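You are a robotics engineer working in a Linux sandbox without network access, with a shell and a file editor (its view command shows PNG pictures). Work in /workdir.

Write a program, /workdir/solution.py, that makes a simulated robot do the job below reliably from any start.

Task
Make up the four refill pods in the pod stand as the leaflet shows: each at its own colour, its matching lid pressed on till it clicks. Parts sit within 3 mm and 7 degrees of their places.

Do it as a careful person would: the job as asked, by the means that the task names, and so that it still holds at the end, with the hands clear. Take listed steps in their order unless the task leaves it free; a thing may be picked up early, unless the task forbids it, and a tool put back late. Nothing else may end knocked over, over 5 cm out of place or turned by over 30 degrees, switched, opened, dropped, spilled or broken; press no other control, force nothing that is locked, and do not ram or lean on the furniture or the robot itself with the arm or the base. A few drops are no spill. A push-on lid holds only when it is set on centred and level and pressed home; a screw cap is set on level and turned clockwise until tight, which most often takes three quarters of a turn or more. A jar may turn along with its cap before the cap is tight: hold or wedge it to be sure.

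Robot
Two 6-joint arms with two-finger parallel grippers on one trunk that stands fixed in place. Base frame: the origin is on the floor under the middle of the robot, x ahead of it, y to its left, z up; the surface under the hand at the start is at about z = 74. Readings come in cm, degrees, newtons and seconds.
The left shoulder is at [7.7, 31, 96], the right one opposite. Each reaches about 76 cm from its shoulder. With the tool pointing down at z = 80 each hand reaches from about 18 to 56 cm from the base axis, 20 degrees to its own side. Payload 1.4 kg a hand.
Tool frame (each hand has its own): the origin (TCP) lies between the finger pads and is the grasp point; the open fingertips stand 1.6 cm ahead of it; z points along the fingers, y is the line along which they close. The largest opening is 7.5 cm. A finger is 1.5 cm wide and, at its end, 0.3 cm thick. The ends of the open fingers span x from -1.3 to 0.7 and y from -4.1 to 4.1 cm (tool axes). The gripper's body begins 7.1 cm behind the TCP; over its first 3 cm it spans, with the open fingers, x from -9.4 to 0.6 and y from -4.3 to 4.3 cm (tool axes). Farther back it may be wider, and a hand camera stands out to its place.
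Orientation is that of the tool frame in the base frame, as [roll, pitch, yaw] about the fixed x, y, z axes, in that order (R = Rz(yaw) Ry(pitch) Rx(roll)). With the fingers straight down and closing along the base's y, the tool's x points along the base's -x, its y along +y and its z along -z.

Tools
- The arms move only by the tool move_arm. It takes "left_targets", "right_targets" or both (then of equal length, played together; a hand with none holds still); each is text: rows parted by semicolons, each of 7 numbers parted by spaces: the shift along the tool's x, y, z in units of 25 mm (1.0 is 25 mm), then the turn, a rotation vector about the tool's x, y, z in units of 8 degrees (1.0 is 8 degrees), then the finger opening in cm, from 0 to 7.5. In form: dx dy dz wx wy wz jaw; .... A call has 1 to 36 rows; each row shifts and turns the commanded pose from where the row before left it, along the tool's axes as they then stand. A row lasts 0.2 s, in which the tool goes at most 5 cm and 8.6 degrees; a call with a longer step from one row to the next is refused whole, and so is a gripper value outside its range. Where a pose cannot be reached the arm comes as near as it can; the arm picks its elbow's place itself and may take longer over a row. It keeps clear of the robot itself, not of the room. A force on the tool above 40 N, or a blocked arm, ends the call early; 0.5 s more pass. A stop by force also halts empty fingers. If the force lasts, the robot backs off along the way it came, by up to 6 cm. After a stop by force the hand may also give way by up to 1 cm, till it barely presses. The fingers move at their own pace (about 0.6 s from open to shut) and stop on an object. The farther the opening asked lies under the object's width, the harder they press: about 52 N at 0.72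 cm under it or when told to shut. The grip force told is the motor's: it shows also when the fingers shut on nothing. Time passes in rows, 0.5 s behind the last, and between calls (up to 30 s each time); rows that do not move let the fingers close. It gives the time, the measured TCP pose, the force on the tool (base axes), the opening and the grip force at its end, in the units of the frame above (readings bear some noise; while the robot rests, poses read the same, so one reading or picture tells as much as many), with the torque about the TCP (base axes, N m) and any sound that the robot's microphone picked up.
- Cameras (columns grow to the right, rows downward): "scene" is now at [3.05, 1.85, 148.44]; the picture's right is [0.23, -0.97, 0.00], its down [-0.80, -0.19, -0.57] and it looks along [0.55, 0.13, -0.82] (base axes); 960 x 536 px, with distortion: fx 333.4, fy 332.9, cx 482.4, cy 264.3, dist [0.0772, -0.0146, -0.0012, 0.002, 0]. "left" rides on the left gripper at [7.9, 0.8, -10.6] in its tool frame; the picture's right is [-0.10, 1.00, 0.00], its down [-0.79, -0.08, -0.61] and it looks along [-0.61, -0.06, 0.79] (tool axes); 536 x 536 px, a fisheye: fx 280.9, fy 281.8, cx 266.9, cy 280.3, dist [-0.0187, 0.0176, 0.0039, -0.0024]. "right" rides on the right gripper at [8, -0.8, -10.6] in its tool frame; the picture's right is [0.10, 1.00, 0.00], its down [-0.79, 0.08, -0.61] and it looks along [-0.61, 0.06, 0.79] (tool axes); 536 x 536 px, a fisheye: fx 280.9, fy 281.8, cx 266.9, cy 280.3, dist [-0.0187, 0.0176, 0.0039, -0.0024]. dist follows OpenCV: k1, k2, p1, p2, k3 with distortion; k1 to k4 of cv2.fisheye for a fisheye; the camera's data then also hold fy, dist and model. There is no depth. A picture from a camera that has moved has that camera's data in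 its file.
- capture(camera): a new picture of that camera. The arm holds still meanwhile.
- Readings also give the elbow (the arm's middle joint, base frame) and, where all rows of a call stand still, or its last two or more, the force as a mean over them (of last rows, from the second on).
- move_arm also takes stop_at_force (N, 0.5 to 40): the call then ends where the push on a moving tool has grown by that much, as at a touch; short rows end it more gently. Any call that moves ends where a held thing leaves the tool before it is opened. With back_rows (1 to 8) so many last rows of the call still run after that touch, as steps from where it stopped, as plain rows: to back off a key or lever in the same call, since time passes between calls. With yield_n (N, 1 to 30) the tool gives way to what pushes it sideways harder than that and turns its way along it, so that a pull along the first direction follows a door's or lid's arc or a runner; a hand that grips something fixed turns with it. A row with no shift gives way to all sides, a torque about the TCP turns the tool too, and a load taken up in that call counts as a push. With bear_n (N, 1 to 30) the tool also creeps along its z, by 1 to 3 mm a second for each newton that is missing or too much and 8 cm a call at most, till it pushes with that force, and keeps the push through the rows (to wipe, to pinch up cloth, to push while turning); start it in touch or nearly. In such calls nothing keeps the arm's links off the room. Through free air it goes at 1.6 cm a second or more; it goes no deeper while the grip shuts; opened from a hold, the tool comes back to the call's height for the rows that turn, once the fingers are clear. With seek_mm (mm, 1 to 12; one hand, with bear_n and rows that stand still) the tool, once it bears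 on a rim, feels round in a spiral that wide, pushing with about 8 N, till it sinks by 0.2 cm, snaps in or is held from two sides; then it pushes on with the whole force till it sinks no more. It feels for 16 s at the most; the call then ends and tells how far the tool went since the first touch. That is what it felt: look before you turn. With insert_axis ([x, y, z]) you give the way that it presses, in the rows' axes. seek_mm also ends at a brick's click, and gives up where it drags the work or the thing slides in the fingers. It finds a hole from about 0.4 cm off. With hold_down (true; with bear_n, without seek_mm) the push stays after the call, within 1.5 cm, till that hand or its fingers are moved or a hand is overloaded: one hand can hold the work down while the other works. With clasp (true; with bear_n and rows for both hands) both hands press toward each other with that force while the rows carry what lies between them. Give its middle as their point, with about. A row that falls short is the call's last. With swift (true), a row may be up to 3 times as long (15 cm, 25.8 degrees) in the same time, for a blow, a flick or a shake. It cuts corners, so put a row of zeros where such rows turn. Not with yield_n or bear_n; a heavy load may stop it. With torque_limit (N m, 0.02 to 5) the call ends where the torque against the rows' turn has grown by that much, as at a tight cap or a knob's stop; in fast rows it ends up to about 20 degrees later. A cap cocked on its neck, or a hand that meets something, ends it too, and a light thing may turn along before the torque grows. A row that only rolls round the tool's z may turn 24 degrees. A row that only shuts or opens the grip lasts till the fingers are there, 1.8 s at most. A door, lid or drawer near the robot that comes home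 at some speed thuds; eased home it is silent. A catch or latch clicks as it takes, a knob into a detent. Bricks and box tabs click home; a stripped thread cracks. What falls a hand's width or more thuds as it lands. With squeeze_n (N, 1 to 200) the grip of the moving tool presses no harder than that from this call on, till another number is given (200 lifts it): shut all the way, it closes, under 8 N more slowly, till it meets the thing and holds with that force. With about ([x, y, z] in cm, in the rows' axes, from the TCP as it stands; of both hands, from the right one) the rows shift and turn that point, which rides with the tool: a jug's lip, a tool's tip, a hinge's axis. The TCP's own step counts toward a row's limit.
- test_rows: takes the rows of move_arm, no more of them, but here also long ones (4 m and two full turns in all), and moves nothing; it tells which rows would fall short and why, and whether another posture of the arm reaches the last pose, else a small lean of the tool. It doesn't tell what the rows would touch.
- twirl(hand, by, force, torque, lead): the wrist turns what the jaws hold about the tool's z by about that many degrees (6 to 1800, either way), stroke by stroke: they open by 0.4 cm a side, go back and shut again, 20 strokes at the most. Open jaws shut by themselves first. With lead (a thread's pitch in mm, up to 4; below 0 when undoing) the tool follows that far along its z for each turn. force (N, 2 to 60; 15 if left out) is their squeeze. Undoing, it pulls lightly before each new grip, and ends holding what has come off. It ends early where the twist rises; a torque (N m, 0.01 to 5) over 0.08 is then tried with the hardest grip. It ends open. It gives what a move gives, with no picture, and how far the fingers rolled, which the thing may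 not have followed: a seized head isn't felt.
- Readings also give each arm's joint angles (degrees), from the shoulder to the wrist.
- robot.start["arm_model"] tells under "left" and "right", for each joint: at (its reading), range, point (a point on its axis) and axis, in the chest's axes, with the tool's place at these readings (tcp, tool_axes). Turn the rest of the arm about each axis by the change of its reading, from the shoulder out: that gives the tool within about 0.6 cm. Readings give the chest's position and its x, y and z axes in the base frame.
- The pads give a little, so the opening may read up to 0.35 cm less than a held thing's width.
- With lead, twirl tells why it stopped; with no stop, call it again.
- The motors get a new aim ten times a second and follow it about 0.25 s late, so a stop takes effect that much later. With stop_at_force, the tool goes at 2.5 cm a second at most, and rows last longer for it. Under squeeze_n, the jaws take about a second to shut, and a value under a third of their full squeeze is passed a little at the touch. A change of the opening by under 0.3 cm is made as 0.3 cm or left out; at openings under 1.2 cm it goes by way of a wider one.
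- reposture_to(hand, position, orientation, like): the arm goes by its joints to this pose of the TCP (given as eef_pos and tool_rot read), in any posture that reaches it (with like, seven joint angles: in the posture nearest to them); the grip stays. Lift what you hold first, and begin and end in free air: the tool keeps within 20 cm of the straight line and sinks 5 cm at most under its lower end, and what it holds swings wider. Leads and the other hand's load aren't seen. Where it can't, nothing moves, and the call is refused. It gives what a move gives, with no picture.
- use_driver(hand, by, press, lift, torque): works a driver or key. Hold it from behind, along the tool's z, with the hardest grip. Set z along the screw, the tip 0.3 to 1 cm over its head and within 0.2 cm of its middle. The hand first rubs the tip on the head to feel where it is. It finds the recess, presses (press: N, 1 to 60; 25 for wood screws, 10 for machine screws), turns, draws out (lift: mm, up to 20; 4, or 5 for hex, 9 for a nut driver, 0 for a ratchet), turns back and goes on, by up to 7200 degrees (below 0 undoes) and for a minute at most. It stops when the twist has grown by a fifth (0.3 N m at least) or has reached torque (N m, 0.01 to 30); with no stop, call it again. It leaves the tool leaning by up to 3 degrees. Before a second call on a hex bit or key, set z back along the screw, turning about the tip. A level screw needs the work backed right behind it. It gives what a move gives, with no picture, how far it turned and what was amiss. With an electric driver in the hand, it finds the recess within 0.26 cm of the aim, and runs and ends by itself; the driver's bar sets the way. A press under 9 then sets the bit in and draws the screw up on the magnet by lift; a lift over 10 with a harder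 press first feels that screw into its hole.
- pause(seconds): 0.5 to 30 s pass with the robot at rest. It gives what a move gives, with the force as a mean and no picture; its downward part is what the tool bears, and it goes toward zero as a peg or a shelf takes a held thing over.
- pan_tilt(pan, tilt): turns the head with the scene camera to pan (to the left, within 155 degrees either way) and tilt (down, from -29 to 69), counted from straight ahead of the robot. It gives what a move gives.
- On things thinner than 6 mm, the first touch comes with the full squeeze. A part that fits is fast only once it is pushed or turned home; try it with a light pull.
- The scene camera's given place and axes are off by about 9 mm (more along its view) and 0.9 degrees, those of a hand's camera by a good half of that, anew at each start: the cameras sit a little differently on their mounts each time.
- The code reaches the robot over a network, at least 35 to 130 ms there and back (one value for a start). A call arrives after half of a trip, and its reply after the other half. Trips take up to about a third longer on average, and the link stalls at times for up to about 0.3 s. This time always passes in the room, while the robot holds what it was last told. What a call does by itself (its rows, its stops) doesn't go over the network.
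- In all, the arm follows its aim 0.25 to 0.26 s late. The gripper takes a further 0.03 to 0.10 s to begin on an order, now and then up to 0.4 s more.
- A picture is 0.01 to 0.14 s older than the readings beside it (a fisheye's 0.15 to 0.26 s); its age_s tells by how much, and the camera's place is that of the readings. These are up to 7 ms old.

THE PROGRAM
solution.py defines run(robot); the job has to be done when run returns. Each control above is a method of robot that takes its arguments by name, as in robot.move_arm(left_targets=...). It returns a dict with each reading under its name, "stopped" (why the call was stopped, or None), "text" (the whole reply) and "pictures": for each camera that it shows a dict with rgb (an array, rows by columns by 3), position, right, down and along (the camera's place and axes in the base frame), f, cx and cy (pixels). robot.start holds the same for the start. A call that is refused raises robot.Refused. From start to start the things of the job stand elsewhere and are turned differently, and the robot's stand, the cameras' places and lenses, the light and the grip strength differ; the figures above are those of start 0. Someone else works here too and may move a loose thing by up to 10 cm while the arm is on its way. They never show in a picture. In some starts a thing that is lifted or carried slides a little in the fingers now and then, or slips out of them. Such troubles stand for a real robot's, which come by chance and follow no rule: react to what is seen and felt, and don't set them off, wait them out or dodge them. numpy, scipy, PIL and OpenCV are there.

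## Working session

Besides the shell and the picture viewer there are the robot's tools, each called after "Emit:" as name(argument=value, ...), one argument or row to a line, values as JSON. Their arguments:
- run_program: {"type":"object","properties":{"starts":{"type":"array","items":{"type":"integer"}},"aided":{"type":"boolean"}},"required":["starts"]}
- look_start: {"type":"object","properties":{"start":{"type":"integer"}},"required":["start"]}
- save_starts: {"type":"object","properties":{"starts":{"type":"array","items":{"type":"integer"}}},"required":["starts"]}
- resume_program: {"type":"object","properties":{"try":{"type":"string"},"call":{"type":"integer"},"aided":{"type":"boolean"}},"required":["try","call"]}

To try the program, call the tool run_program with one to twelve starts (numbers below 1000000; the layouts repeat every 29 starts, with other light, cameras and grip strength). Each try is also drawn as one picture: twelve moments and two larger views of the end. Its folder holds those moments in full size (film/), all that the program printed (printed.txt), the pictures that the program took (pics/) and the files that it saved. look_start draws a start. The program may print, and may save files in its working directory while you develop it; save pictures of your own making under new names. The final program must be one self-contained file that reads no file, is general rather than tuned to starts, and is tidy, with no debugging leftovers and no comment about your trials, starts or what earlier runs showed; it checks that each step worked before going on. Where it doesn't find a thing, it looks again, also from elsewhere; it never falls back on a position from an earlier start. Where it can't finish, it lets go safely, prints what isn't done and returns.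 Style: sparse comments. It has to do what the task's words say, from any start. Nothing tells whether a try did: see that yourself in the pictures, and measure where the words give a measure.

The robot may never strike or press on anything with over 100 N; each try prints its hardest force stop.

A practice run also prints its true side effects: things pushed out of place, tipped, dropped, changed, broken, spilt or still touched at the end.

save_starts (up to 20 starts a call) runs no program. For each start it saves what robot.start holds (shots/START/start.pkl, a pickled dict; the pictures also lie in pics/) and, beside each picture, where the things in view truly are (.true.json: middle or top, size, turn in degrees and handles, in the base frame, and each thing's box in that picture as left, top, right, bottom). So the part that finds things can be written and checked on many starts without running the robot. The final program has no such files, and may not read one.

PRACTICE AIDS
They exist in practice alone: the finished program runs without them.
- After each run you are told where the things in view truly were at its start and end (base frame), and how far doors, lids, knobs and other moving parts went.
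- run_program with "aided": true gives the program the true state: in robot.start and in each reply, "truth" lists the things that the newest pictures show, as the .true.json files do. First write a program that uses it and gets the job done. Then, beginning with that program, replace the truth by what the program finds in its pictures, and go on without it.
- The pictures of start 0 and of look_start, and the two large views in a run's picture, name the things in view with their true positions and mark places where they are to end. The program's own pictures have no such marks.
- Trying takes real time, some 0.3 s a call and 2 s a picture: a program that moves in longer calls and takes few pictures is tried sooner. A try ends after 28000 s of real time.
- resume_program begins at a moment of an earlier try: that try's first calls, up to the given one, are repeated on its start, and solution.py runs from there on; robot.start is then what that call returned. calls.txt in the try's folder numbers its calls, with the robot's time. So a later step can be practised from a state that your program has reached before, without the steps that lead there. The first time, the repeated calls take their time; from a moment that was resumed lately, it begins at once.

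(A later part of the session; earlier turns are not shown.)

```bash
cd /workdir && sed -n 1,340p src/c_job.py
```

```text
GRIP = np.array([-0.1, 0.0, 1.15])  # the point between the pads that a held part's axis runs through
TIP = np.array([0.58, 0.0, 1.6])  # the lowest corner of the fingertips
WIDTH = {'cup': 5.05, 'basket': 3.7, 'disc': 1.14, 'lid': 5.05}
TIP_HEIGHT = {'cup': 2.05, 'basket': 2.9, 'disc': 0.42, 'lid': 1.2}  # of the fingertips above the foot
ENTRY_Z = {'cup': 77.6, 'basket': 79.55, 'disc': 80.1, 'lid': 80.1}
TIP_FLOOR_Z = {'cup': 77.75, 'basket': 79.72, 'disc': 79.6, 'lid': 77.75}
TILTS = (-32 * DEG, 42 * DEG)  # how far a hand can lean just over the table
RELEASE_PLAY = {'cup': 1.2, 'basket': 1.2, 'disc': 0.7, 'lid': 1.2}
SQUEEZE = 15
PARK = {'left': np.array([29.0, 42.0, 95.0]), 'right': np.array([29.0, -30.0, 95.0])}


class Trouble(Exception):
    """A step did not work; the hand is clear of things and the step may be tried afresh."""
    weight = 1


class Missing(Trouble):
    """A search all over the table was in vain."""
    weight = 3


def above(pose, floor):
    """The pose, raised where need be to keep the fingertips over a floor."""
    return raised(pose, max(0.0, floor - (pose[0] + pose[1] @ TIP)[2]))


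def grasp_pose(part, yaw, tilt):
    rot = tool(yaw, tilt)
    if part.fallen:
        return above((part.middle() - rot @ (GRIP - 0.2 * UP), rot), part.top(-1) + 0.35)
    point = part.world(UP * TIP_HEIGHT[part.kind]) + UP * (rot @ (GRIP - TIP))[2]
    return point - rot @ GRIP, rot


def upright_tilt(axis):
    """The hand's tilt that makes an axis, given in tool axes, point up."""
    return np.arctan2(-axis[0], -axis[2])


def wide_opening(part):
    return 2 * part.radius + 1.7 if part.fallen else WIDTH[part.kind] + 1.4


def raised(pose, height):
    return pose[0] + UP * height, pose[1]


def apart(pose, other):
    return np.linalg.norm(pose[0] - other[0]), np.linalg.norm(turn_of(pose[1] @ other[1].T))


def clearance(pose, opening, things):
    """The least gap between a hand, with its camera, and the things."""
    fingers = Fingers(*pose, opening)
    outlines = [fingers.outline(side)[[7, 0, 1, 2, 3, 4, 5]] for side in (-1, 1)]
    points = np.vstack([np.linspace(a, b, 5) for outline in outlines for a, b in zip(outline, outline[1:])])
    points = fingers.world(np.vstack([points, np.linspace([-9.4, -4.3, -7.1], [-9.4, 4.3, -7.1], 4), [8.2, 0, -11.0]]))
    room = np.r_[np.zeros(len(points) - 1), 2.6]
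    return min([np.min(thing.gap(points) - room) for thing in things], default=9.0)


class Job:
    def __init__(self, robot):
        self.arms = [Arm(robot, 'left'), Arm(robot, 'right')]
        self.active = self.arms[0]
        self.stand = None
        self.counts = dict.fromkeys(COLOURS, 0)
        self.closed = set()
        self.loose = []
        self.shunned = []  # things that stand for places where no part should be set down
        self.lost_at = None
        self.vain_presses = dict.fromkeys(COLOURS, 0)

    # Seeing

    def things(self):
        return ([self.stand] if self.stand else []) + self.loose

    def look(self, arm):
        view = arm.look()
        self.furnish(view, arm)
        return view

    def furnish(self, view, arm):
        view.held = arm.held and arm.held.placed(*arm.pose())
        view.occluders = self.things() + [view.held] * bool(arm.held)

    def see_parts(self, arm, centre, span):
        """Looks at the loose parts around a place, and returns the view with those parts left out."""
        view = self.look(arm)
        found = view.find_parts(centre, span)
        if found:
            view.occluders = [thing for thing in view.occluders if thing not in self.loose] + found
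            view.fit(found, (2.5, 1.5, 1.5))
            arm.learn(view)
        trace('parts', arm, view, found)
        for part in found:
            if part.kind == 'basket':  # its rim mirrors the dark hand, so its size says little of its distance
                ray = part.world(part.pivot) - view.pos
                part.pos = part.pos - ray * part.moved[2] / ray[2]
        found = [part for part in found if part.match > 0.55]
        self.loose = found + [old for old in self.loose if not any(
            flat_distance(old.pos, new.pos) < 3 or new.colour and str(new) == str(old) for new in found)]
        view.blank(self.loose)
        return view

    def known(self, kind, colour, near=None):
        return [part for part in self.loose if part.kind == kind and part.colour in (None, colour)
                and (near is None or flat_distance(part.pos, near) < 2.5)]

    def see_fallen(self, arm, part):
        """How a fallen part lies, judged from three sides; None where it turns out to stand upright."""
        scores = 0
        for swing in (-50, 50, 0):
            place = part.base()
            self.survey(arm, *place[:2], z=86.0, swing=swing * DEG)
            view = self.see_parts(arm, place, 12)
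            if self.known(part.kind, part.colour, place):
                return None
            part = view.find_fallen(part.kind, part.colour, place, 4) or part
            fits = view.try_rests(part.kind, part.colour, part.middle())
            scores = scores + np.array([fit.match for fit in fits])
            trace('fallen', arm, view, [max(fits, key=lambda fit: fit.match)])
        if scores.max() < 3 * LEAST_SCORE[part.kind]:
            raise Trouble(f'what looked like a fallen {part} is none')
        return fits[scores.argmax()]

    def stand_fits(self, view, centre):
        """Ever wider attempts to fit the stand, until one is good."""
        fits = []
        if self.stand:
            guess = Stand(self.stand.pos, self.stand.yaw(), self.counts)
            guess.slack[[0, 1, 5]] = 0.4, 0.4, 1.5 * DEG
            for span, reaches in ((0, ()), (1.0, ()), (2.5, (9, 7))):
                fits.append(view.match_stand(guess, span, reaches, known=True))
                if fits[-1][0].match > 0.78:
                    break
        if not any(stand.match > 0.65 for stand, _ in fits):
            place, yaw = view.find_stand(centre, 22)
            fits += [view.match_stand(Stand(place + along * heading(yaw), yaw + half, self.counts), 2.5, (12, 9, 7))
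                     for half in (0, np.pi) for along in (0, -4, 4, -8, 8)]
        return fits

    def see_stand(self, arm):
        """Looks at the stand and returns the view, or None where the stand isn't found."""
        stand, view = max(self.stand_fits(self.look(arm), arm.pose()[0]), key=lambda fit: fit[0].match)
        trace('stand', arm, view, [stand])
        if stand.match < 0.55:
            return None
        self.stand = stand
        arm.learn(view)
        self.furnish(view, arm)
        return view

    def see_held(self, arm, view):
        """Measures how the part lies in the hand; it may have slid since it was taken."""
        fits = []
        for slid in (False, True):
            self.furnish(view, arm)
            part = view.held.doubt(0.4, 0.4, 6 * DEG) if slid else view.held.doubt(0.06, 0.06, 0.7 * DEG)
            if slid:
                view.slide(part, lattice(0.9, 0.06) @ view.rot.T)
            if part.kind == 'disc':
                view.spin_disc(part, lattice(0.15, 0.05) @ view.rot.T)
            view.fit([part], (6, 4) * slid + (3, 2, 1.5, 1.5), camera=False)
            trace('held', arm, view, [part])
            fits.append(part)
            if part.match > 0.8:
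                break
        part = fits[-1] if fits[-1].match > fits[0].match + 0.15 else fits[0]
        if part.match > 0.5:
            arm.held = part.relative_to(*arm.pose())
        self.furnish(view, arm)

    def seat(self, kind, colour):
        """A stand-in for a part in its seat, centred on what takes it."""
        pod = self.stand.pods[colour]
        place = self.stand.hole(colour) if kind == 'cup' else self.stand.world(pod[kind == 'disc'].pos)
        return Part(kind, colour, [place[0], place[1], SEAT_Z[kind]], seated=True)

    def count(self, colour, change):
        self.counts[colour] += change
        self.stand = Stand(self.stand.pos, self.stand.yaw(), self.counts)

    def sits(self, view, colour):
        """Whether the last part of a pod is seen in its seat."""
        parts = [part.placed(self.stand.pos, self.stand.rot) for part in self.stand.pods[colour]]
        view.occluders = [self.stand.without(colour)] + parts + self.loose
        part = parts[-1].doubt(0.1, 0.1, 2 * DEG)
        if part.kind == 'disc':
            view.spin_disc(part, lattice(0.2, 0.05))
        view.fit([part], (3, 2, 1.5, 1.5), camera=False)
        trace('pod', None, view, [part])
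        return view.confirms(part) and part.lean() < 6 * DEG and abs(part.pos[2] - SEAT_Z[part.kind]) < 0.3

    def survey(self, arm, x, y, z=93.0, swing=0.0):
        """Brings a camera over a place; a held part stays upright."""
        place = np.array([x, y, z])
        self.use(arm)
        yaw = arm.bearing(place)
        rot = self.carrying(arm, place, yaw)[1] if arm.held else tool(yaw + swing, 12 * DEG)
        while not arm.reaches(place, rot) and flat_distance(place, arm.points[0]) > 34:
            place = place - heading(yaw)
        self.travel(arm, (place, rot))
        return place + 3 * heading(yaw)

    def find_stand(self, arm):
        spots = [(41, 14), (36, 26), (36, 0), (48, 14), (30, 14), (44, 36), (40, -14)]
        for x, y in ([self.stand.pos[:2] - [4, 0]] if self.stand else []) + spots:
            self.survey(arm, x, y)
            if self.see_stand(arm):
                return
        raise Missing('the stand is not to be seen')

    def find(self, kind, colour):
        """The loose parts of a kind, or one that has fallen; where none is known, it looks all over the table."""
        spots = [(44, 48), (44, -19)][::1 if kind in ('cup', 'basket') else -1]
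        spots += [(42, 24), (40, 2), (44, -36), (42, 62), (30, -20), (30, 20), (30, 48), (52, 12)]
        while self.lost_at or spots and not self.known(kind, colour):
            wanted = 1
            if self.lost_at and kind in ('basket', 'disc'):
                wanted = sum(not self.done(kind, other) for other in COLOURS)
            spot, self.lost_at = self.lost_at or spots.pop(0), None
            arm = self.nearest_arms(spot)[0]
            centre = self.survey(arm, *spot)
            view = self.see_parts(arm, centre, 20)
            fallen = len(self.known(kind, colour)) < wanted and view.find_fallen(kind, colour, centre, 20)
            if fallen:
                return [fallen]
        return self.known(kind, colour)

    # Moving

    def nearest_arms(self, place):
        return sorted(self.arms, key=lambda arm: flat_distance(place, arm.points[0]))

    def use(self, arm):
        if arm is not self.active:
            self.park(self.active)
        self.active = arm

    def park(self, arm):
        self.travel(arm, (PARK[arm.side], tool(0, 0)))

    def move(self, arm, *poses, pace=3.0):
        """Moves a hand and notices when its part has slipped out."""
        stopped = arm.move(*poses, pace=pace)['stopped']
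        if arm.held and ('left the tool' in str(stopped) or arm.opening < WIDTH[arm.held.kind] / 2):
            part, arm.held, self.lost_at = arm.held, None, tuple(arm.pose()[0][:2])
            arm.move((arm.pose()[0] + 4 * UP, None))
            arm.jaw = OPEN
            raise Trouble(f'the {part} slipped out of the hand')

    def travel(self, arm, goal):
        """Goes to a pose by a way that is clear of everything on the table."""
        for _ in range(2):
            start, poses = arm.pose(), []
            if flat_distance(start[0], goal[0]) > 1.5 or apart(start, goal)[1] > 20 * DEG:
                way = np.linspace(start[0], goal[0], 20) * [1, 1, 0] + UP * TRAY_Z
                tops = [TRAY_Z + 3.8] + [thing.top() for thing in self.things() if thing.gap(way).min() < 12]
                hang = start[0][2] - arm.held.placed(*start).top(-1) + arm.held.fallen if arm.held else 0
                poses = [raised(pose, max(0.0, max(tops) + max(1.8, hang) + 1.0 - pose[0][2])) for pose in (start, goal)]
                if max(start[1][2, 0], goal[1][2, 0]) > 0.15:  # fingers that point back leave the wrist no room to swing
                    poses[1:1] = [(pos, tool(np.arctan2(-rot[0, 1], rot[1, 1]), 8 * DEG)) for pos, rot in poses]
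            self.move(arm, *poses, goal)
            if apart(arm.pose(), goal)[0] < 0.8:
                return
        raise Trouble(f'the {arm.side} hand did not get to its place')

    def settle(self, arm, pos, across, height=0.15):
        """Works off what the soft joints fall short by, and tells whether the hand got down to the place."""
        for _ in range(5):
            miss = arm.pose()[0] - pos
            if np.hypot(*miss[:2]) < across and abs(miss[2]) < height or arm.load() > 6 or miss[2] > 1.0:
                break
            self.move(arm, (arm.offset_aim(pos), None), pace=1.0)
        trace('settle', arm, pos)
        return arm.pose()[0][2] - pos[2] < max(0.3, height)

    def lower(self, arm, start, end):
        """Goes down in short steps, and tells whether nothing was in the way."""
        for goal in np.linspace(start, end, int((start[2] - end[2]) / 1.1) + 2)[1:]:
            self.move(arm, (goal, None), pace=0.6)
            if not self.settle(arm, goal, 0.3, 0.25):
                return False
        return True

    def back_off(self, arm, why):
        self.move(arm, (arm.pose()[0] + 4 * UP, None), pace=1.5)
        raise Trouble(why)

    # Planning

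    def best_yaw(self, arm, part, *tilts):
        """The cost and the heading of the best grasp of a part where it is, or None."""
        things = [thing for thing in self.loose if flat_distance(thing.pos, part.pos) > 1.5] + [self.stand]
        for colour in COLOURS:
            if flat_distance(self.stand.hole(colour), part.pos) < 1.5:
                things[-1] = self.stand.without(colour)
        far = flat_distance(part.pos, arm.points[0]) > 45 and max(tilts) > 25 * DEG
        options = []
        for swing in (0, -15, 15, -30, 30, -45, 45, -60, 60, -80, 80)[:7 if far else 11]:
            yaw = arm.bearing(part.pos) + swing * DEG
            gap = min(clearance(grasp_pose(part, yaw, tilt), wide_opening(part), things) for tilt in tilts)
            if gap > 0.5 or not part.fallen:
                options.append((abs(swing) / 60 + 6 * max(0.0, 0.9 - gap), yaw))
        return next(((cost, yaw) for cost, yaw in sorted(options)
                     if all(arm.can_work_at(grasp_pose(part, yaw, tilt)) for tilt in tilts)), None)

    def righting_plan(self, arm, part):
        """The tilt and the heading of the grasp that lets the wrist turn a fallen part up the farthest."""
        bearing, axis = arm.bearing(part.pos), part.rot[:, 2]
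        swings = np.arange(-90, 91, 15) * DEG
        if np.hypot(*axis[:2]) > 0.3:
            swing = (np.arctan2(axis[1], axis[0]) - bearing) % np.pi
            swings = [swing + half for half in (0, -np.pi) if abs(swing + half) < 110 * DEG]
        options = []
        for swing in swings:
            for tilt in np.linspace(*TILTS, 11):
                pose = grasp_pose(part, bearing + swing, tilt)
                need, gap = upright_tilt(axis @ pose[1]), clearance(pose, wide_opening(part), self.things())
                cost = abs(need - np.clip(need, *TILTS)) / (12 * DEG) + abs(swing) + abs(tilt) + 6 * max(0.0, 0.7 - gap)
                if gap > -0.8:
                    options.append((cost, tilt, bearing + swing))
        return next(((tilt, yaw) for _, tilt, yaw in sorted(options) if arm.can_work_at(grasp_pose(part, yaw, tilt))), None)

    def plan(self, arm, part, goal, steepest=45 * DEG):
        """The tilt and the heading with which an arm can take a part and set it down at a goal."""
        reach = max(flat_distance(place, arm.points[0]) for place in (part.pos, goal.pos))
        plans = []
        for tilt in np.arange(8 * DEG, steepest, 4 * DEG):
            if reach < 47 + 27 * np.sin(tilt) and len(plans) < 2:
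                take = self.best_yaw(arm, part, tilt)
                put = take and self.best_yaw(arm, goal, tilt)
                if put:
                    plans.append((take[0] + put[0] + tilt / (12 * DEG), tilt, take[1]))
        return min(plans)[1:] if plans else None
```

```bash
cd /workdir && sed -n 340,670p src/c_job.py
```

```text
        return min(plans)[1:] if plans else None

    def free_spots(self, kind, arms):
        """Stand-ins for a part at places on the bare table, the handiest for these arms first."""
        spots = lattice(44, 2.0) + [36, 4, TABLE_Z]
        spots = spots[(np.abs(spots[:, 0] - 41) < 14)
                      & np.all([thing.gap(spots) > 6 for thing in self.things() + self.shunned], 0)]
        spots = sorted(spots, key=lambda spot: max(flat_distance(spot, arm.points[0]) for arm in arms) + 1.5 * abs(spot[0] - 33))
        return [Part(kind, None, spot) for spot in spots[:40]]

    def best_spot(self, arm):
        """A spot for the held part and the heading to set it down with; a fallen one needs room for any tilt."""
        part = arm.held
        for spot in self.free_spots(part.kind, [arm] if part.fallen else self.arms):
            if part.fallen:
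                grasp = self.best_yaw(arm, resting(part.kind, None, spot.pos, LYING[part.kind], 0.0), *TILTS)
            else:
                grasp = self.best_yaw(arm, spot, self.held_tilt(arm))
            if grasp:
                return spot, grasp[1]
        raise Trouble('there is no free spot on the table')

    def held_tilt(self, arm):
        """The tilt that has the held part upright; one that can't be stood up in one go is laid on its side."""
        tilt = upright_tilt(arm.held.rot[:, 2])
        if not arm.held.fallen:
            return tilt
        left = tilt - np.clip(tilt, *TILTS)
        return np.clip(tilt - np.sign(left) * LYING[arm.held.kind] * (abs(left) > 24 * DEG), *TILTS)

    def carrying(self, arm, place, yaw):
        """The hand's pose that has its part resting on a place, as upright as can be."""
        rot = tool(yaw, self.held_tilt(arm))
        if not arm.held.fallen:
            rot = turn(np.cross(rot @ arm.held.rot[:, 2], UP)) @ rot
        return place - arm.held.placed(np.zeros(3), rot).base(), rot

    # Handling

    def take(self, arm, part, tilt, yaw):
        kind = part.kind
        self.use(arm)
        arm.jaw = wide_opening(part)
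        lift = part.height - TIP_HEIGHT[kind] + 2.0
        for _ in range(3):
            self.travel(arm, raised(grasp_pose(part, yaw, tilt), lift))
            self.loose.remove(part)
            self.see_parts(arm, part.pos, 12)
            part = next(iter(self.known(kind, part.colour, part.pos)), None)
            if part is None:
                raise Trouble(f'a {kind} has left its place')
            pose = grasp_pose(part, yaw, tilt)
            distance, angle = apart(raised(pose, lift), arm.pose())
            if distance < 1.0 and angle < 2 * DEG:
                break
        self.grasp(arm, part, pose, lift)
        self.loose.remove(part)
        if part.pos[2] > TABLE_Z + 0.2:
            self.shunned.append(part)

    def take_fallen(self, part):
        arm = self.nearest_arms(part.pos)[0]
        arm.jaw = OPEN
        part = self.see_fallen(arm, part)
        if part is None:
            return
        plan = self.righting_plan(arm, part)
        if plan is None:
            raise Trouble(f'the fallen {part} cannot be taken')
        tilt, yaw = plan
        trace('plan', arm, part, 'up', plan)
        arm.jaw = wide_opening(part)
        self.travel(arm, raised(grasp_pose(part, yaw, tilt), 5.0))
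        view = self.see_parts(arm, part.middle(), 12)
        view.rate(part, lattice(0.7, 0.1))
        trace('fallen', arm, view, [part])
        self.lost_at = tuple(part.middle()[:2])
        self.grasp(arm, part, grasp_pose(part, yaw, tilt), 5.0)

    def retake(self, arm, colour):
        """Takes the last part of a pod out again, to set it in afresh."""
        self.count(colour, -1)
        part = self.seat(KINDS[self.counts[colour]], colour)
        plan = self.plan(arm, part, part)
        self.lost_at = tuple(part.pos[:2])
        if plan:
            pose = above(grasp_pose(part, plan[1], plan[0]), TIP_FLOOR_Z[part.kind])
            arm.grip(WIDTH[part.kind] + RELEASE_PLAY[part.kind])
            self.travel(arm, raised(pose, 3.0))
            self.grasp(arm, part, pose, 3.0)
            self.lost_at = None

    def grasp(self, arm, part, pose, lift):
        """Goes down on a part from lift above the pose, and shuts the fingers on it."""
        jaw = arm.jaw
        arm.move(raised(pose, lift - 1.5), raised(pose, 0.5), pace=1.0)
        if self.settle(arm, pose[0] + 0.5 * UP, 0.3, 0.5):
            arm.move((pose[0], None), pace=1.0)
        if not self.settle(arm, pose[0], 0.12):
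            self.back_off(arm, f'the fingers did not get round the {part}')
        arm.grip(0.0, squeeze_n=SQUEEZE)
        trace('grip', arm)
        width = WIDTH[part.kind]
        if arm.opening < 0.7 * width if part.fallen else abs(arm.opening - width + 0.1) > 0.45:
            arm.grip(jaw)
            self.back_off(arm, f'the grasp of the {part} missed')
        arm.held = part.relative_to(*arm.pose())
        arm.held.seated = False
        arm.held.pos[1] -= arm.held.world(UP * TIP_HEIGHT[part.kind])[1]

    def release(self, arm):
        part, arm.held = arm.held, None
        arm.grip(OPEN if part.fallen else WIDTH[part.kind] + RELEASE_PLAY[part.kind])
        arm.move((arm.pose()[0] + 3.7 * UP, None), pace=1.5)

    def set_down(self, arm):
        """Sets the held part down on a free spot of the table."""
        part = arm.held
        for _ in range(4):
            spot, yaw = self.best_spot(arm)
            self.shunned.append(spot)
            self.travel(arm, self.carrying(arm, spot.pos + 5 * UP, yaw))
            view = self.look(arm)
            if not part.fallen:
                self.see_held(arm, view)
            trace('spot', arm, view, [view.held])
            if view.share('table', lattice(3.5, 0.25) + spot.pos) > 0.85:
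                break
        else:
            raise Trouble('there is no free spot on the table')
        self.shunned.remove(spot)
        pose = self.carrying(arm, spot.pos, yaw)
        self.move(arm, raised(pose, 0.8), pace=1.5)
        self.move(arm, (pose[0] - 0.05 * UP, None), pace=0.5)
        trace('settle', arm, pose[0])
        self.release(arm)
        if part.fallen:
            self.lost_at = tuple(spot.pos[:2])
        else:
            self.loose.append(Part(part.kind, part.colour, spot.pos))

    def let_go(self, arm):
        """Puts the held part on a free spot or, failing that, gently on what is below it."""
        if arm.held:
            self.attempt(self.set_down, arm)
        if arm.held:
            pos, rot = arm.pose()
            self.lower(arm, pos, pos - UP * (arm.held.placed(pos, rot).top(-1) - TABLE_Z))
            self.release(arm)

    def insert(self, arm, colour):
        kind = arm.held.kind

        def at(z):
            return self.carrying(arm, self.seat(kind, colour).pos * [1, 1, 0] + UP * z, grasp[1])

        hover = ENTRY_Z[kind] + (1.5 if kind == 'lid' else 1.0)
        grasp, planned_for = None, None
        for _ in range(5):
            if grasp is None or flat_distance(planned_for, self.stand.hole(colour)) > 2.5:
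                planned_for = self.stand.hole(colour)
                grasp = self.best_yaw(arm, self.seat(kind, colour), self.held_tilt(arm))
                if grasp is None:
                    return self.set_down(arm)
            self.travel(arm, at(hover))
            view = self.see_stand(arm)
            if view is None:
                self.find_stand(arm)
                continue
            self.see_held(arm, view)
            distance, angle = apart(at(hover), arm.pose())
            if distance < 0.8 and angle < 3 * DEG:
                break
        else:
            raise Trouble(f'the {arm.held} could not be lined up')
        arm.clicked = False
        entry, down = at(ENTRY_Z[kind] + 0.25), above(at(SEAT_Z[kind]), TIP_FLOOR_Z[kind])
        self.move(arm, entry, pace=1.0)
        self.settle(arm, entry[0], 0.1 if kind == 'cup' else 0.06, 0.25)
        if not self.lower(arm, entry[0], down[0]):
            self.back_off(arm, f'the {arm.held} did not go in')
        if kind == 'lid':
            self.see_held(arm, self.look(arm))
            if arm.held.placed(*arm.pose()).lean() > 6 * DEG:
                self.back_off(arm, f'the {arm.held} has caught on the rim')
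        self.release(arm)
        self.count(colour, 1)
        if arm.clicked and kind == 'lid':
            self.closed.add(colour)
        elif not self.check(arm, colour):
            self.retake(arm, colour)
            raise Trouble(f'the {kind} did not sit right')

    def check(self, arm, colour):
        """Whether the last part of a pod sits right, seen from here or else from higher up."""
        for _ in range(2):
            view = self.see_stand(arm)
            if view and self.sits(view, colour):
                return True
            pos, rot = arm.pose()
            arm.jaw = OPEN
            self.travel(arm, (pos + 3 * UP + 2 * rot[:, 1] - 2 * heading(arm.bearing(pos)), rot))
        return False

    def press(self, colour):
        """Presses a lid with the shut fingertips until it clicks."""
        lid = self.seat('lid', colour)
        arm, (tilt, yaw) = next(((arm, plan) for arm in [self.active] + self.arms
                                 for plan in [self.plan(arm, lid, lid)] if plan), (None, (0, 0)))
        if arm is None:
            raise Trouble('the lid is out of reach')
        self.use(arm)
        rot = arm.pose()[1]
        if flat_distance(arm.pose()[0], lid.pos) > 1.5:
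            rot = tool(yaw, tilt)
            self.travel(arm, raised(grasp_pose(lid, yaw, tilt), 3.7))
            if not self.check(arm, colour):
                self.retake(arm, colour)
                raise Trouble('the lid did not sit right')
            return
        touch = lid.world(UP * lid.height) - rot @ TIP
        arm.clicked = False
        arm.grip(0.0)
        arm.move((touch + 0.7 * UP, None), pace=1.0)
        self.settle(arm, touch + 0.7 * UP, 0.25, 0.5)
        step, depth = arm.pose()[0][2] - touch[2] + 0.5, 0.0
        while not arm.clicked and max(arm.load(), arm.force[2] - 3) < 30 and depth < 4.5:
            stopped = arm.move((arm.pose()[0] - step * UP, None), pace=0.3)['stopped']
            step, depth = 0.4 if arm.load() < 22 else 0.2, depth + step
            trace('settle', arm, touch)
            if stopped:
                break
        arm.move((arm.pose()[0] + (depth + 2.0) * UP, None), pace=1.5)
        if not arm.clicked:
            self.vain_presses[colour] += 1
            if self.vain_presses[colour] == 2:
                self.retake(arm, colour)
            raise Trouble('the lid did not click')
        self.closed.add(colour)

    def fetch(self, kind, colour):
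        """Takes a part for a pod; where no arm can bring it there alone, it goes to a spot between the arms."""
        parts = self.find(kind, colour)
        if not parts:
            raise Missing(f'no {kind} is to be seen')
        trace('checkpoint', None, self)
        if parts[0].fallen:
            return self.take_fallen(parts[0])
        seat = self.seat(kind, colour)
        arms, steepest = self.nearest_arms(seat.pos), 45 * DEG
        least = self.plan(arms[0], seat, seat)
        if least is None:
            raise Trouble('the pod is out of reach')
        if kind in ('disc', 'lid'):
            steepest = max(21 * DEG, least[0] + 5 * DEG)
        for arm in arms:
            for part in sorted(parts, key=lambda part: -flat_distance(part.pos, arm.points[0])):
                plan = self.plan(arm, part, seat, steepest)
                if plan:
                    trace('plan', arm, part, colour, plan)
                    return self.take(arm, part, *plan)
        part = min(parts, key=lambda part: flat_distance(part.pos, seat.pos))
        arm = self.nearest_arms(part.pos)[0]
        for spot in self.free_spots(kind, self.arms)[:8]:
            plan = self.plan(arm, part, spot)
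            if plan:
                trace('plan', arm, part, spot.pos, plan)
                self.take(arm, part, *plan)
                return self.set_down(arm)
        raise Trouble(f'the {part} is out of reach')

    # The job

    def done(self, kind, colour):
        return colour in self.closed if kind == 'lid' else self.counts[colour] > KINDS.index(kind)

    def attempt(self, action, *args):
        """Runs an action and returns the weight of its trouble, if any."""
        try:
            action(*args)
        except Exception as trouble:
            print(f'Trouble: {trouble}')
            trace('trouble', None, trouble)
            return getattr(trouble, 'weight', 2)
        return 0

    def advance(self, kind, colour):
        arm = self.active
        if self.counts[colour] == len(KINDS):
            self.press(colour)
        elif not arm.held:
            self.fetch(kind, colour)
        elif arm.held.fallen:
            self.set_down(arm)
        else:
            self.insert(arm, colour)

    def complete(self, kind, colour):
        """Does one step of the leaflet for one pod, trying afresh after each trouble."""
        troubles = 0
        for _ in range(30):
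            if self.done(kind, colour) or troubles > 7:
                break
            troubles += self.attempt(self.advance, kind, colour)
        self.let_go(self.active)

    def work(self):
        if not self.stand:
            self.find_stand(self.active)
        for step, kind in enumerate(KINDS):
            for colour in sorted(COLOURS, key=lambda c: -flat_distance(self.stand.hole(c), self.arms[0].points[0])):
                if self.counts[colour] >= step:
                    self.attempt(self.complete, kind, colour)

    def finish(self):
        self.attempt(self.let_go, self.active)
        self.attempt(self.park, self.active)
        for colour in COLOURS:
            lacking = [kind for kind in KINDS if not self.done(kind, colour)]
            print(f'{colour} pod: ' + (f'not done: {", ".join(lacking)}' if lacking else 'made up, lid clicked'))


def run(robot):
    job = Job(robot)
    job.attempt(job.work)
    job.finish()
```

```bash
cd /workdir && cat src/z_dev.py src/y_drops.py off.py
```

```text
# ---------------------------------------------------------------- development hooks
import pickle as _pickle, time as _time, traceback as _tb, os as _os
np.set_printoptions(suppress=True, precision=2, linewidth=200)


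def log(*a):
    with open('debug.txt', 'a') as f:
        print(*[round(float(x), 2) if isinstance(x, (float, np.floating)) else x for x in a], file=f)


class Recorder:
    def __init__(self, robot):
        self._r, self.start, self.Refused, self.n, self.rec, self.truth = robot, robot.start, robot.Refused, 0, [], robot.start.get('truth')
        global REC
        REC = self

    def __getattr__(self, name):
        def call(**k):
            self.n += 1
            r = getattr(self._r, name)(**k)
            s = dict(r)
            if r.get('pictures'):
                s['pictures'] = {c: {a: b for a, b in p.items() if a != 'rgb'} for c, p in r['pictures'].items()}
            self.rec.append((name, k, s))
            if r.get('truth'):
                self.truth = r['truth']
            if name != 'capture':
                extra = [l for l in r['text'].split('\n') if l and not l.startswith(('left_', 'right_', 'time', 'chest', 'head', 'left joints', 'right joints', 'truth'))]
                if extra:
                    log('   #%d' % self.n, extra)
            return r
        return call

    def save(self):
        _pickle.dump(dict(start=dict(self.start), rec=self.rec, states=self.states), open('rec.pkl', 'wb'))


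def overlay(view, bodies, sc=2):
    im = cv2.resize(np.clip(view.rgb[..., ::-1] * 120, 0, 255).astype(np.uint8), None, fx=sc, fy=sc, interpolation=cv2.INTER_CUBIC)
    for b in bodies:
        P, g, m, f, t = view.measure(b, 1.5)
        for u, ok in zip(view.project(P), f & (np.abs(m) < .9)):
            cv2.circle(im, tuple(np.round(((u + .5) * sc - .5) * 16).astype(int)), 12, (0, 255, 255) if ok else (255, 0, 255), -1, cv2.LINE_AA, 4)
    return im


NAMES = {'cup': 'pod cup', 'lid': 'pod lid', 'basket': 'coffee basket', 'disc': 'spreader disc', 'stand': 'pod stand'}


View.bodies = property(lambda v: [b for b in v.occluders if b.kind == 'stand' or b.seated])


def true_of(b):
    T = [t for t in (REC.truth or []) if t['name'] == NAMES[b.kind]]
    if not T:
        return ''
    t = min(T, key=lambda t: flat_distance(t['centre'], b.pos if b.kind == 'stand' else b.middle()))
    return 'TRUE %s %s tilt %s' % (t['centre'][:2], t['foot_top_z'], t['tilt']) + (' yaw %s' % t['yaw'] if b.kind == 'stand' else '')


def trace(what, arm, *a):
    n = '#%d' % REC.n
    if what in ('parts', 'stand', 'held', 'pod', 'fallen', 'spot'):
        view, bodies = a
        if what == 'parts':
            log(n, what, arm.side, 'moved', view.moved[:3], view.moved[3:] / DEG, '|', '; '.join('%s %.1f %.1f %.2f m%.2f' % (b, *b.pos, b.match) for b in bodies))
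        elif what == 'stand':
            b = bodies[0]
            log(n, what, b.pos, b.yaw() / DEG, 'm', b.match, b.seen, 'moved', view.moved[:3], view.moved[3:] / DEG)
        elif what in ('fallen', 'spot'):
            b = bodies[0]
            log(n, what, str(b), b.middle(), 'lean', b.lean() / DEG, 'head', np.arctan2(b.rot[1, 2], b.rot[0, 2]) / DEG, 'm', b.match, true_of(b))
        else:
            for b in bodies:
                log(n, what, str(b), b.pos, 'lean', b.rot[:2, 2] / DEG, 'm', b.match, b.seen, 'moved', b.moved[:3], true_of(b))
        key = REC.n
        if getattr(REC, 'key', None) != key:
            REC.key, REC.bodies = key, []
        REC.bodies += view.bodies if what == 'stand' else bodies
        cv2.imwrite('v%03d.jpg' % key, overlay(view, REC.bodies)[:760], [cv2.IMWRITE_JPEG_QUALITY, 85])
    elif what == 'checkpoint':
        _pickle.dump(freeze(a[0], {}), open('ck%03d.pkl' % (REC.n + REC.base), 'wb'))
    elif what == 'settle':
        log(n, what, arm.pose()[0] - a[0], 'F', arm.force, 'w', arm.opening)
    elif what == 'grip':
        log(n, what, arm.opening)
    elif what == 'plan':
        log('\n' + n, 'PLAN', arm.side, str(a[0]), a[0].pos, '->', a[1], 'tilt', a[2][0] / DEG, 'swing', (a[2][1] - arm.bearing(a[0].pos)) / DEG)
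    else:
        log(n, what.upper(), *a)
        if what == 'trouble' and not isinstance(a[0], Trouble):
            log(_tb.format_exc())
            raise SystemExit(_tb.format_exc()[-400:])


def freeze(o, memo):
    if isinstance(o, (Job, Arm, Body)):
        if id(o) not in memo:
            memo[id(o)] = d = {'__c': type(o).__name__}
            d.update({k: freeze(v, memo) for k, v in vars(o).items() if k != 'robot'})
        return memo[id(o)]
    if isinstance(o, dict):
        return {k: freeze(v, memo) for k, v in o.items()}
    return type(o)(freeze(v, memo) for v in o) if isinstance(o, (list, tuple)) else o


def thaw(o, memo, robot):
    if isinstance(o, dict) and '__c' in o:
        if id(o) not in memo:
            memo[id(o)] = x = object.__new__(globals()[o['__c']])
            x.__dict__.update({k: thaw(v, memo, robot) for k, v in o.items() if k != '__c'})
            if o['__c'] in ('Job', 'Arm'):
                x.robot = robot
        return memo[id(o)]
    if isinstance(o, dict):
        return {k: thaw(v, memo, robot) for k, v in o.items()}
    return type(o)(thaw(v, memo, robot) for v in o) if isinstance(o, (list, tuple)) else o


_look = Job.look


def _look_hook(self, arm):
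    REC.states[REC.n + 2] = freeze(self, {}), arm.side
    return _look(self, arm)


Job.look = _look_hook


def _run(robot):
    robot.states = {}
    robot.base = 0
    if RESUME:
        robot.base = int(RESUME[-7:-4])
        job = thaw(_pickle.load(open(RESUME, 'rb')), {}, robot)
        for k, v in NEW_FIELDS.items():
            job.__dict__.setdefault(k, v)
    else:
        job = Job(robot)
    job.attempt(job.work)
    job.finish()


NEW_FIELDS = {'vain_presses': dict.fromkeys(COLOURS, 0)}
Part.fallen = False
RESUME = ''


def run(robot):
    rec = Recorder(robot)
    t0 = _time.time()
    try:
        _run(rec)
    except BaseException:
        log(_tb.format_exc())
        print(_tb.format_exc()[-600:])
    finally:
        rec.save()
        log('calls', rec.n, 'wall', _time.time() - t0, 'cpu', _time.process_time())


def let_fall(job, arm, rng):
    pos, rot = arm.pose()
    h = rng.uniform(5.0, 8.0)
    way = heading(rng.uniform(0, 2 * np.pi)) * rng.uniform(0, 1.5)
    up = np.r_[UP * h / 3 @ arm.read_rot / 2.5, 0, 0, 0]
    side = np.r_[way @ arm.read_rot / 2.5, rng.normal(0, 0.4, 3)]
    w = arm.opening + 0.6
    rows = [(*up, 0)] * 3 + [(*(side * [1, 1, 1, 0.5, 0.5, 0.5]), 0)] * 2 + [(*(side * [1, 1, 1, 0.5, 0.5, 0.5]), w)] * 2 + [(0,) * 6 + (w,)] * 2
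    arm.note(arm.robot.move_arm(**{arm.side + '_targets': ';'.join(' '.join('%.4f' % v for v in row) for row in rows)}))
    arm.grip(0.0)


def _drops(self):
    rng = np.random.default_rng(int(self.arms[0].read_pos[0] * 1000))
    self.find_stand(self.active)
    for kinds in (('cup', 'basket'), ('lid', 'disc')):
        self.find(kinds[0], 'red')
        for part in [p for p in self.loose if p.kind in kinds]:
            try:
                part = next((p for p in self.loose if str(p) == str(part) and flat_distance(p.pos, part.pos) < 2), None)
                arm = part and self.nearest_arms(part.pos)[0]
                plan = part and self.plan(arm, part, part)
                if not plan:
                    continue
                self.take(arm, part, *plan)
                let_fall(self, arm, rng)
                arm.held, arm.jaw = None, OPEN
                place = part.pos[:2]
                log('#%d' % REC.n, 'DROP', str(part), part.pos)
                self.see_parts(arm, self.survey(arm, *place), 20)
            except Trouble as t:
                log('TROUBLE', t)
        arm = self.active
        x, y = (46, 50) if kinds[0] == 'cup' else (46, -19)
        for dx, dy in ((-6, 0), (0, 9), (0, -9), (6, 0)):
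            self.survey(arm, x + dx, y + dy)
            self.see_parts(arm, np.array([x, y, 0]), 20)
    self.park(self.active)


if MODE == 'drops':
    Job.work = _drops
"""Offline access to recorded states: for r in Run(name): job,arm = r.at(n)."""
import sys,os,pickle,glob,cv2,numpy as np
_src=open('/workdir/solution.py').read().split("\nRESUME = '/")[0]
exec(compile(_src,'/workdir/solution.py','exec'),globals())
Job.look=_look
LOG=[]
def log(*a): LOG.append(' '.join(str(round(float(x),2)) if isinstance(x,(float,np.floating)) else str(x) for x in a))
class Run:
    def __init__(s,name):
        s.d=d=glob.glob('/workdir/runs/'+name+'*')[0]; s.name=os.path.basename(d); L=pickle.load(open(d+'/rec.pkl','rb')); s.rec=L['rec']; s.states=L['states']; s.start=L['start']
        pics=sorted([p for p in glob.glob(d+'/pics/*.png') if not os.path.basename(p).startswith('000')],key=lambda p:int(os.path.basename(p).split('_')[0]))
        caps=[i+1 for i,r in enumerate(s.rec) if r[2].get('pictures')]; s.pic=dict(zip(caps,pics[len(pics)-len(caps):]))
        s.lines={}
        for l in open(d+'/debug.txt'):
            if l.startswith('#'): s.lines.setdefault(int(l[1:].split()[0]),[]).append(l)
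    def having(s,word): return [n for n in s.states if n in s.pic and any(word in l for l in s.lines.get(n,[]))]
    def at(s,n):
        global REC
        s.n=n; s.base=0; s.truth=s.rec[n-1][2].get('truth'); REC=s
        st,side=s.states[n]; job=thaw(st,{},s)
        for k,v in NEW_FIELDS.items(): job.__dict__.setdefault(k,v)
        if 'pods' in vars(job):
            job.counts={c:len(p) for c,p in job.pods.items()}
            if job.stand: job.stand=Stand(job.stand.pos,job.stand.yaw(),job.counts)
        return job,job.arms[side=='right']
    def pause(s,seconds):
        return next(r[2] for r in s.rec[:s.n][::-1] if 'left_eef_pos' in r[2])
    def capture(s,camera):
        r=dict(s.rec[s.n-1][2]); r['pictures']={c:dict(p,rgb=cv2.imread(s.pic[s.n])[...,::-1].copy()) for c,p in r['pictures'].items()}; return r
    def true(s,kind,pos):
        T=[t for t in s.truth or [] if t['name']==NAMES[kind]]
        if T:
            t=min(T,key=lambda t:np.linalg.norm(np.array(t['centre'])-pos))
            if np.linalg.norm(np.array(t['centre'])-pos)<3: return t
def runs(*names): return [Run(os.path.basename(d)) for n in names for d in sorted(glob.glob('/workdir/runs/'+n+'*'))]
os.makedirs('/workdir/tmp/rp',exist_ok=True); os.chdir('/workdir/tmp/rp')
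```

```bash
cd /workdir && grep -E "fallen|PLAN|TROUBLE|spot|grip|reach|stopped" runs/017_start24/debug.txt | tail -n +62 | cut -c1-220
```

```text
#311 spot disc [31.96  0.1  79.34] lean 0.65 head 32.46 m 0.0 TRUE [32.5, -0.2] [78.5, 79.7] tilt 1
#315 PLAN left disc [32.  0. 74.] -> green tilt 8.0 swing 0.0
#326 grip 1.08
#340 PLAN right disc [ 42.98 -22.5   74.34] -> [32.  0. 74.] tilt 8.0 swing 0.0
#347 grip 1.09
#350 spot disc [31.74  0.04 79.42] lean 0.31 head -171.76 m 0.0 TRUE [32.3, -0.4] [78.7, 79.9] tilt 1
#354 PLAN left disc [32.  0. 74.] -> yellow tilt 8.0 swing 0.0
#364 grip 1.08
#387 fallen disc [59.16 18.08 74.81] lean 136.0 head 180.0 m -1.54 TRUE [52.9, 19.6] [79.5, 80.7] tilt 0
#390 fallen disc [56.87 23.03 74.81] lean 136.0 head 45.0 m 3.79 TRUE [52.9, 19.6] [79.5, 80.7] tilt 0
#393 fallen disc [56.33 17.94 75.21] lean 136.0 head -15.0 m 3.81 TRUE [52.9, 19.6] [79.5, 80.7] tilt 0
#393 TROUBLE what looked like a fallen disc is none
#407 fallen disc [54.22 17.36 75.94] lean 50.0 head 120.0 m 3.92 TRUE [52.9, 19.6] [79.5, 80.7] tilt 0
#410 fallen disc [53.83 16.19 74.81] lean 136.0 head -75.0 m -0.47 TRUE [52.9, 19.6] [79.5, 80.7] tilt 0
#413 fallen disc [56.04 18.01 74.81] lean 136.0 head -105.0 m 5.1 TRUE [52.9, 19.6] [79.5, 80.7] tilt 0
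#413 TROUBLE what looked like a fallen disc is none
#427 fallen disc [54.35 17.36 75.94] lean 50.0 head 120.0 m 3.85 TRUE [52.9, 19.6] [79.5, 80.7] tilt 0
#430 fallen disc [54.09 16.06 74.81] lean 136.0 head -75.0 m -0.17 TRUE [52.9, 19.6] [79.5, 80.7] tilt 0
#433 fallen disc [56.43 17.88 74.81] lean 136.0 head -105.0 m 5.31 TRUE [52.9, 19.6] [79.5, 80.7] tilt 0
#433 TROUBLE what looked like a fallen disc is none
#447 fallen disc [54.62 16.84 75.21] lean 136.0 head -60.0 m 3.79 TRUE [52.9, 19.6] [79.5, 80.7] tilt 0
#450 fallen disc [53.97 16.06 74.81] lean 136.0 head -75.0 m -0.15 TRUE [52.9, 19.6] [79.5, 80.7] tilt 0
#453 fallen disc [56.57 17.75 74.81] lean 136.0 head -105.0 m 4.22 TRUE [52.9, 19.6] [79.5, 80.7] tilt 0
#453 TROUBLE what looked like a fallen disc is none
#467 fallen disc [54.49 16.19 74.81] lean 136.0 head -105.0 m 4.17 TRUE [52.9, 19.6] [79.5, 80.7] tilt 0
#470 fallen disc [54.23 15.93 74.81] lean 136.0 head -90.0 m -0.38 TRUE [52.9, 19.6] [79.5, 80.7] tilt 0
#473 fallen disc [56.31 17.36 74.81] lean 136.0 head -135.0 m 0.84 TRUE [52.9, 19.6] [79.5, 80.7] tilt 0
#473 TROUBLE what looked like a fallen disc is none
#487 fallen disc [54.37 17.27 75.94] lean 50.0 head 120.0 m 3.9 TRUE [52.9, 19.6] [79.5, 80.7] tilt 0
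#490 fallen disc [53.85 16.1  74.81] lean 136.0 head -75.0 m -0.38 TRUE [52.9, 19.6] [79.5, 80.7] tilt 0
#493 fallen disc [56.32 17.92 74.81] lean 136.0 head -105.0 m 4.75 TRUE [52.9, 19.6] [79.5, 80.7] tilt 0
#493 TROUBLE what looked like a fallen disc is none
#507 fallen disc [54.49 17.16 75.94] lean 50.0 head 120.0 m 3.97 TRUE [52.9, 19.6] [79.5, 80.7] tilt 0
#510 fallen disc [53.97 15.99 74.81] lean 136.0 head -75.0 m 0.68 TRUE [52.9, 19.6] [79.5, 80.7] tilt 0
#513 fallen disc [56.57 17.68 74.81] lean 136.0 head -105.0 m 3.51 TRUE [52.9, 19.6] [79.5, 80.7] tilt 0
#513 TROUBLE what looked like a fallen disc is none
#527 fallen disc [54.29 17.23 75.94] lean 50.0 head 120.0 m 3.73 TRUE [52.9, 19.6] [79.5, 80.7] tilt 0
#530 fallen disc [53.64 16.06 74.81] lean 136.0 head -90.0 m -0.23 TRUE [52.9, 19.6] [79.5, 80.7] tilt 0
#533 fallen disc [56.11 17.88 74.81] lean 136.0 head -105.0 m 3.77 TRUE [52.9, 19.6] [79.5, 80.7] tilt 0
#533 TROUBLE what looked like a fallen disc is none
#533 PLAN right blue lid [ 50.26 -28.07  74.53] -> [32.  0. 74.] tilt 8.0 swing 0.0
#537 TROUBLE a lid has left its place
#543 fallen blue lid [ 50.07 -27.84  76.45] lean 155.0 head -0.0 m 17.97 TRUE [44.9, -26.8] [74.4, 76.7] tilt 0
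#546 fallen blue lid [ 50.2  -27.65  75.57] lean 180.0 head -0.0 m 16.43 TRUE [44.9, -26.8] [74.4, 76.7] tilt 0
#549 fallen blue lid [ 50.45 -27.99  75.57] lean 180.0 head -0.0 m 17.46 TRUE [44.9, -26.8] [74.4, 76.7] tilt 0
#549 PLAN right blue lid [ 50.45 -27.99  76.75] -> up tilt 42.0 swing 0.0
#552 fallen blue lid [ 50.95 -27.89  75.57] lean 180.0 head -0.0 m 9.32 TRUE [44.9, -26.8] [74.4, 76.7] tilt 0
#555 grip 5.14
#558 spot blue lid [ 32.07 -30.06  81.6 ] lean 105.72 head -179.84 m 0.0 TRUE [44.9, -26.8] [74.4, 76.7] tilt 0
   #559 ['the right forearm leant on something, up to 22 N', 'stops so far: 1', 'stopped in row 17 (right hand): the arm was blocked; the commanded pose is now the measured one']
   #560 ['the right forearm leant on something, up to 11 N', 'stops so far: 2', 'stopped in row 9 (right hand): the arm was blocked; the commanded pose is now the measured one']
#560 TROUBLE the right hand did not get to its place
#563 spot blue lid [ 32.03 -20.17  81.57] lean 105.71 head 171.95 m 0.0 TRUE [44.7, -14.1] [74.4, 76.7] tilt 0
#566 spot blue lid [31.97 -9.99 81.79] lean 105.54 head 158.98 m 0.0 TRUE [44.7, -14.1] [74.4, 76.7] tilt 0
#569 spot blue lid [32.12 -0.03 81.7 ] lean 105.27 head 150.41 m 0.0 TRUE [44.7, -14.1] [74.4, 76.7] tilt 0
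#581 fallen blue lid [37.47 -1.66 75.57] lean 180.0 head -0.0 m 20.03 TRUE [44.7, -14.1] [74.4, 76.7] tilt 0
#584 fallen blue lid [37.07 -1.01 75.57] lean 0.0 head 0.0 m 16.87 TRUE [44.7, -14.1] [74.4, 76.7] tilt 0
#587 fallen blue lid [37.26 -1.22 75.57] lean 180.0 head -0.0 m 18.97 TRUE [44.7, -14.1] [74.4, 76.7] tilt 0
#587 PLAN right blue lid [37.26 -1.22 76.75] -> up tilt 42.0 swing 0.0
#590 fallen blue lid [37.36 -1.12 75.57] lean 180.0 head -0.0 m 11.25 TRUE [44.7, -14.1] [74.4, 76.7] tilt 0
#593 TROUBLE the fingers did not get round the blue lid
#599 fallen blue lid [37.75 -1.42 75.57] lean 180.0 head -0.0 m 19.48 TRUE [45.1, -13.8] [74.4, 76.7] tilt 0
#602 fallen blue lid [37.28 -0.97 75.57] lean 180.0 head -0.0 m 17.0 TRUE [45.1, -13.8] [74.4, 76.7] tilt 0
#605 fallen blue lid [37.47 -0.98 75.57] lean 180.0 head -0.0 m 18.81 TRUE [45.1, -13.8] [74.4, 76.7] tilt 0
#605 PLAN right blue lid [37.47 -0.98 76.75] -> up tilt 42.0 swing 0.0
#608 fallen blue lid [37.67 -1.08 75.57] lean 180.0 head -0.0 m 11.29 TRUE [45.1, -13.8] [74.4, 76.7] tilt 0
#615 grip 5.22
#618 spot blue lid [31.84 -0.19 81.25] lean 103.58 head 149.95 m 0.0 TRUE [44.6, -13.2] [74.4, 76.7] tilt 0
#621 spot blue lid [ 42.1  -39.82  81.52] lean 104.47 head -116.33 m 0.0 TRUE [44.7, -25.9] [74.4, 76.7] tilt 0
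   #622 ['the right forearm leant on something, up to 14 N', 'stops so far: 3', 'stopped in row 35 (right hand): the arm was blocked; the commanded pose is now the measured one']
   #623 ['the right forearm leant on something, up to 32 N', 'stops so far: 4', 'stopped in row 3 (right hand): the arm was blocked (forearm on something outside); the commanded pose is now the measured one']
#623 TROUBLE the right hand did not get to its place
#623 TROUBLE there is no free spot on the table
#623 TROUBLE there is no free spot on the table
#623 TROUBLE there is no free spot on the table
#623 TROUBLE there is no free spot on the table
#623 TROUBLE there is no free spot on the table
#637 PLAN right green lid [ 43.89 -12.6   74.47] -> [40.  4. 74.] tilt 8.0 swing 0.0
#643 grip 4.9
#646 spot green lid [39.89  3.88 80.22] lean 0.41 head -134.04 m 0.0 TRUE [40.8, 3.7] [78.9, 81.3] tilt 0
#650 PLAN left green lid [40.  4. 74.] -> green tilt 8.0 swing 0.0
#660 grip 4.82
#679 PLAN right yellow lid [50.32 -5.44 74.39] -> [40.  4. 74.] tilt 12.0 swing 0.0
#686 grip 4.85
#689 spot yellow lid [40.03  3.96 79.99] lean 0.36 head -35.16 m 0.0 TRUE [41.0, 3.8] [78.7, 81.1] tilt 1
#693 PLAN left yellow lid [40.  4. 74.] -> yellow tilt 8.0 swing 0.0
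#703 grip 4.85
```

```bash
cd /workdir && ls runs/017_start24 | tr '\n' ' '; cat runs/017_start24/printed.txt
```

```text
calls.txt ck215.pkl ck240.pkl ck256.pkl ck272.pkl ck296.pkl ck321.pkl ck348.pkl ck369.pkl ck394.pkl ck419.pkl ck441.pkl ck466.pkl ck486.pkl ck510.pkl ck527.pkl ck552.pkl ck566.pkl ck596.pkl ck616.pkl ck636.pkl ck656.pkl ck676.pkl ck696.pkl ck716.pkl ck736.pkl ck745.pkl ck752.pkl ck789.pkl ck808.pkl ck849.pkl ck862.pkl ck891.pkl ck905.pkl debug.txt film film.png pics printed.txt rec.pkl solution.py v003.jpg v006.jpg v009.jpg v012.jpg v015.jpg v021.jpg v028.jpg v031.jpg v037.jpg v044.jpg v047.jpg v053.jpg v060.jpg v063.jpg v069.jpg v081.jpg v084.jpg v087.jpg v090.jpg v093.jpg v096.jpg v102.jpg v109.jpg v112.jpg v115.jpg v118.jpg v121.jpg v129.jpg v136.jpg v139.jpg v145.jpg v154.jpg v157.jpg v160.jpg v163.jpg v166.jpg v169.jpg v175.jpg v182.jpg v185.jpg v188.jpg v191.jpg v194.jpg v200.jpg v207.jpg v210.jpg v216.jpg v226.jpg v229.jpg v232.jpg v235.jpg v238.jpg v241.jpg v247.jpg v254.jpg v257.jpg v263.jpg v274.jpg v277.jpg v280.jpg v286.jpg v298.jpg v302.jpg v305.jpg v311.jpg v319.jpg v322.jpg v329.jpg v340.jpg v344.jpg v350.jpg v358.jpg v361.jpg v367.jpg v373.jpg v377.jpg v381.jpg v384.jpg v387.jpg v390.jpg v393.jpg v397.jpg v401.jpg v404.jpg v407.jpg v410.jpg v413.jpg v417.jpg v421.jpg v424.jpg v427.jpg v430.jpg v433.jpg v437.jpg v441.jpg v444.jpg v447.jpg v450.jpg v453.jpg v457.jpg v461.jpg v464.jpg v467.jpg v470.jpg v473.jpg v477.jpg v481.jpg v484.jpg v487.jpg v490.jpg v493.jpg v497.jpg v501.jpg v504.jpg v507.jpg v510.jpg v513.jpg v517.jpg v521.jpg v524.jpg v527.jpg v530.jpg v533.jpg v537.jpg v540.jpg v543.jpg v546.jpg v549.jpg v552.jpg v558.jpg v563.jpg v566.jpg v569.jpg v577.jpg v581.jpg v584.jpg v587.jpg v590.jpg v596.jpg v599.jpg v602.jpg v605.jpg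 v608.jpg v618.jpg v621.jpg v637.jpg v640.jpg v646.jpg v654.jpg v657.jpg v663.jpg v669.jpg v673.jpg v683.jpg v689.jpg v697.jpg v700.jpg v706.jpg v711.jpg Trouble: the left hand did not get to its place
Trouble: what looked like a fallen disc is none
Trouble: what looked like a fallen disc is none
Trouble: what looked like a fallen disc is none
Trouble: what looked like a fallen disc is none
Trouble: what looked like a fallen disc is none
Trouble: what looked like a fallen disc is none
Trouble: what looked like a fallen disc is none
Trouble: what looked like a fallen disc is none
Trouble: a lid has left its place
Trouble: the right hand did not get to its place
Trouble: the fingers did not get round the blue lid
Trouble: the right hand did not get to its place
Trouble: there is no free spot on the table
Trouble: there is no free spot on the table
Trouble: there is no free spot on the table
Trouble: there is no free spot on the table
Trouble: there is no free spot on the table
red pod: not done: disc, lid
yellow pod: made up, lid clicked
green pod: made up, lid clicked
blue pod: not done: lid
```

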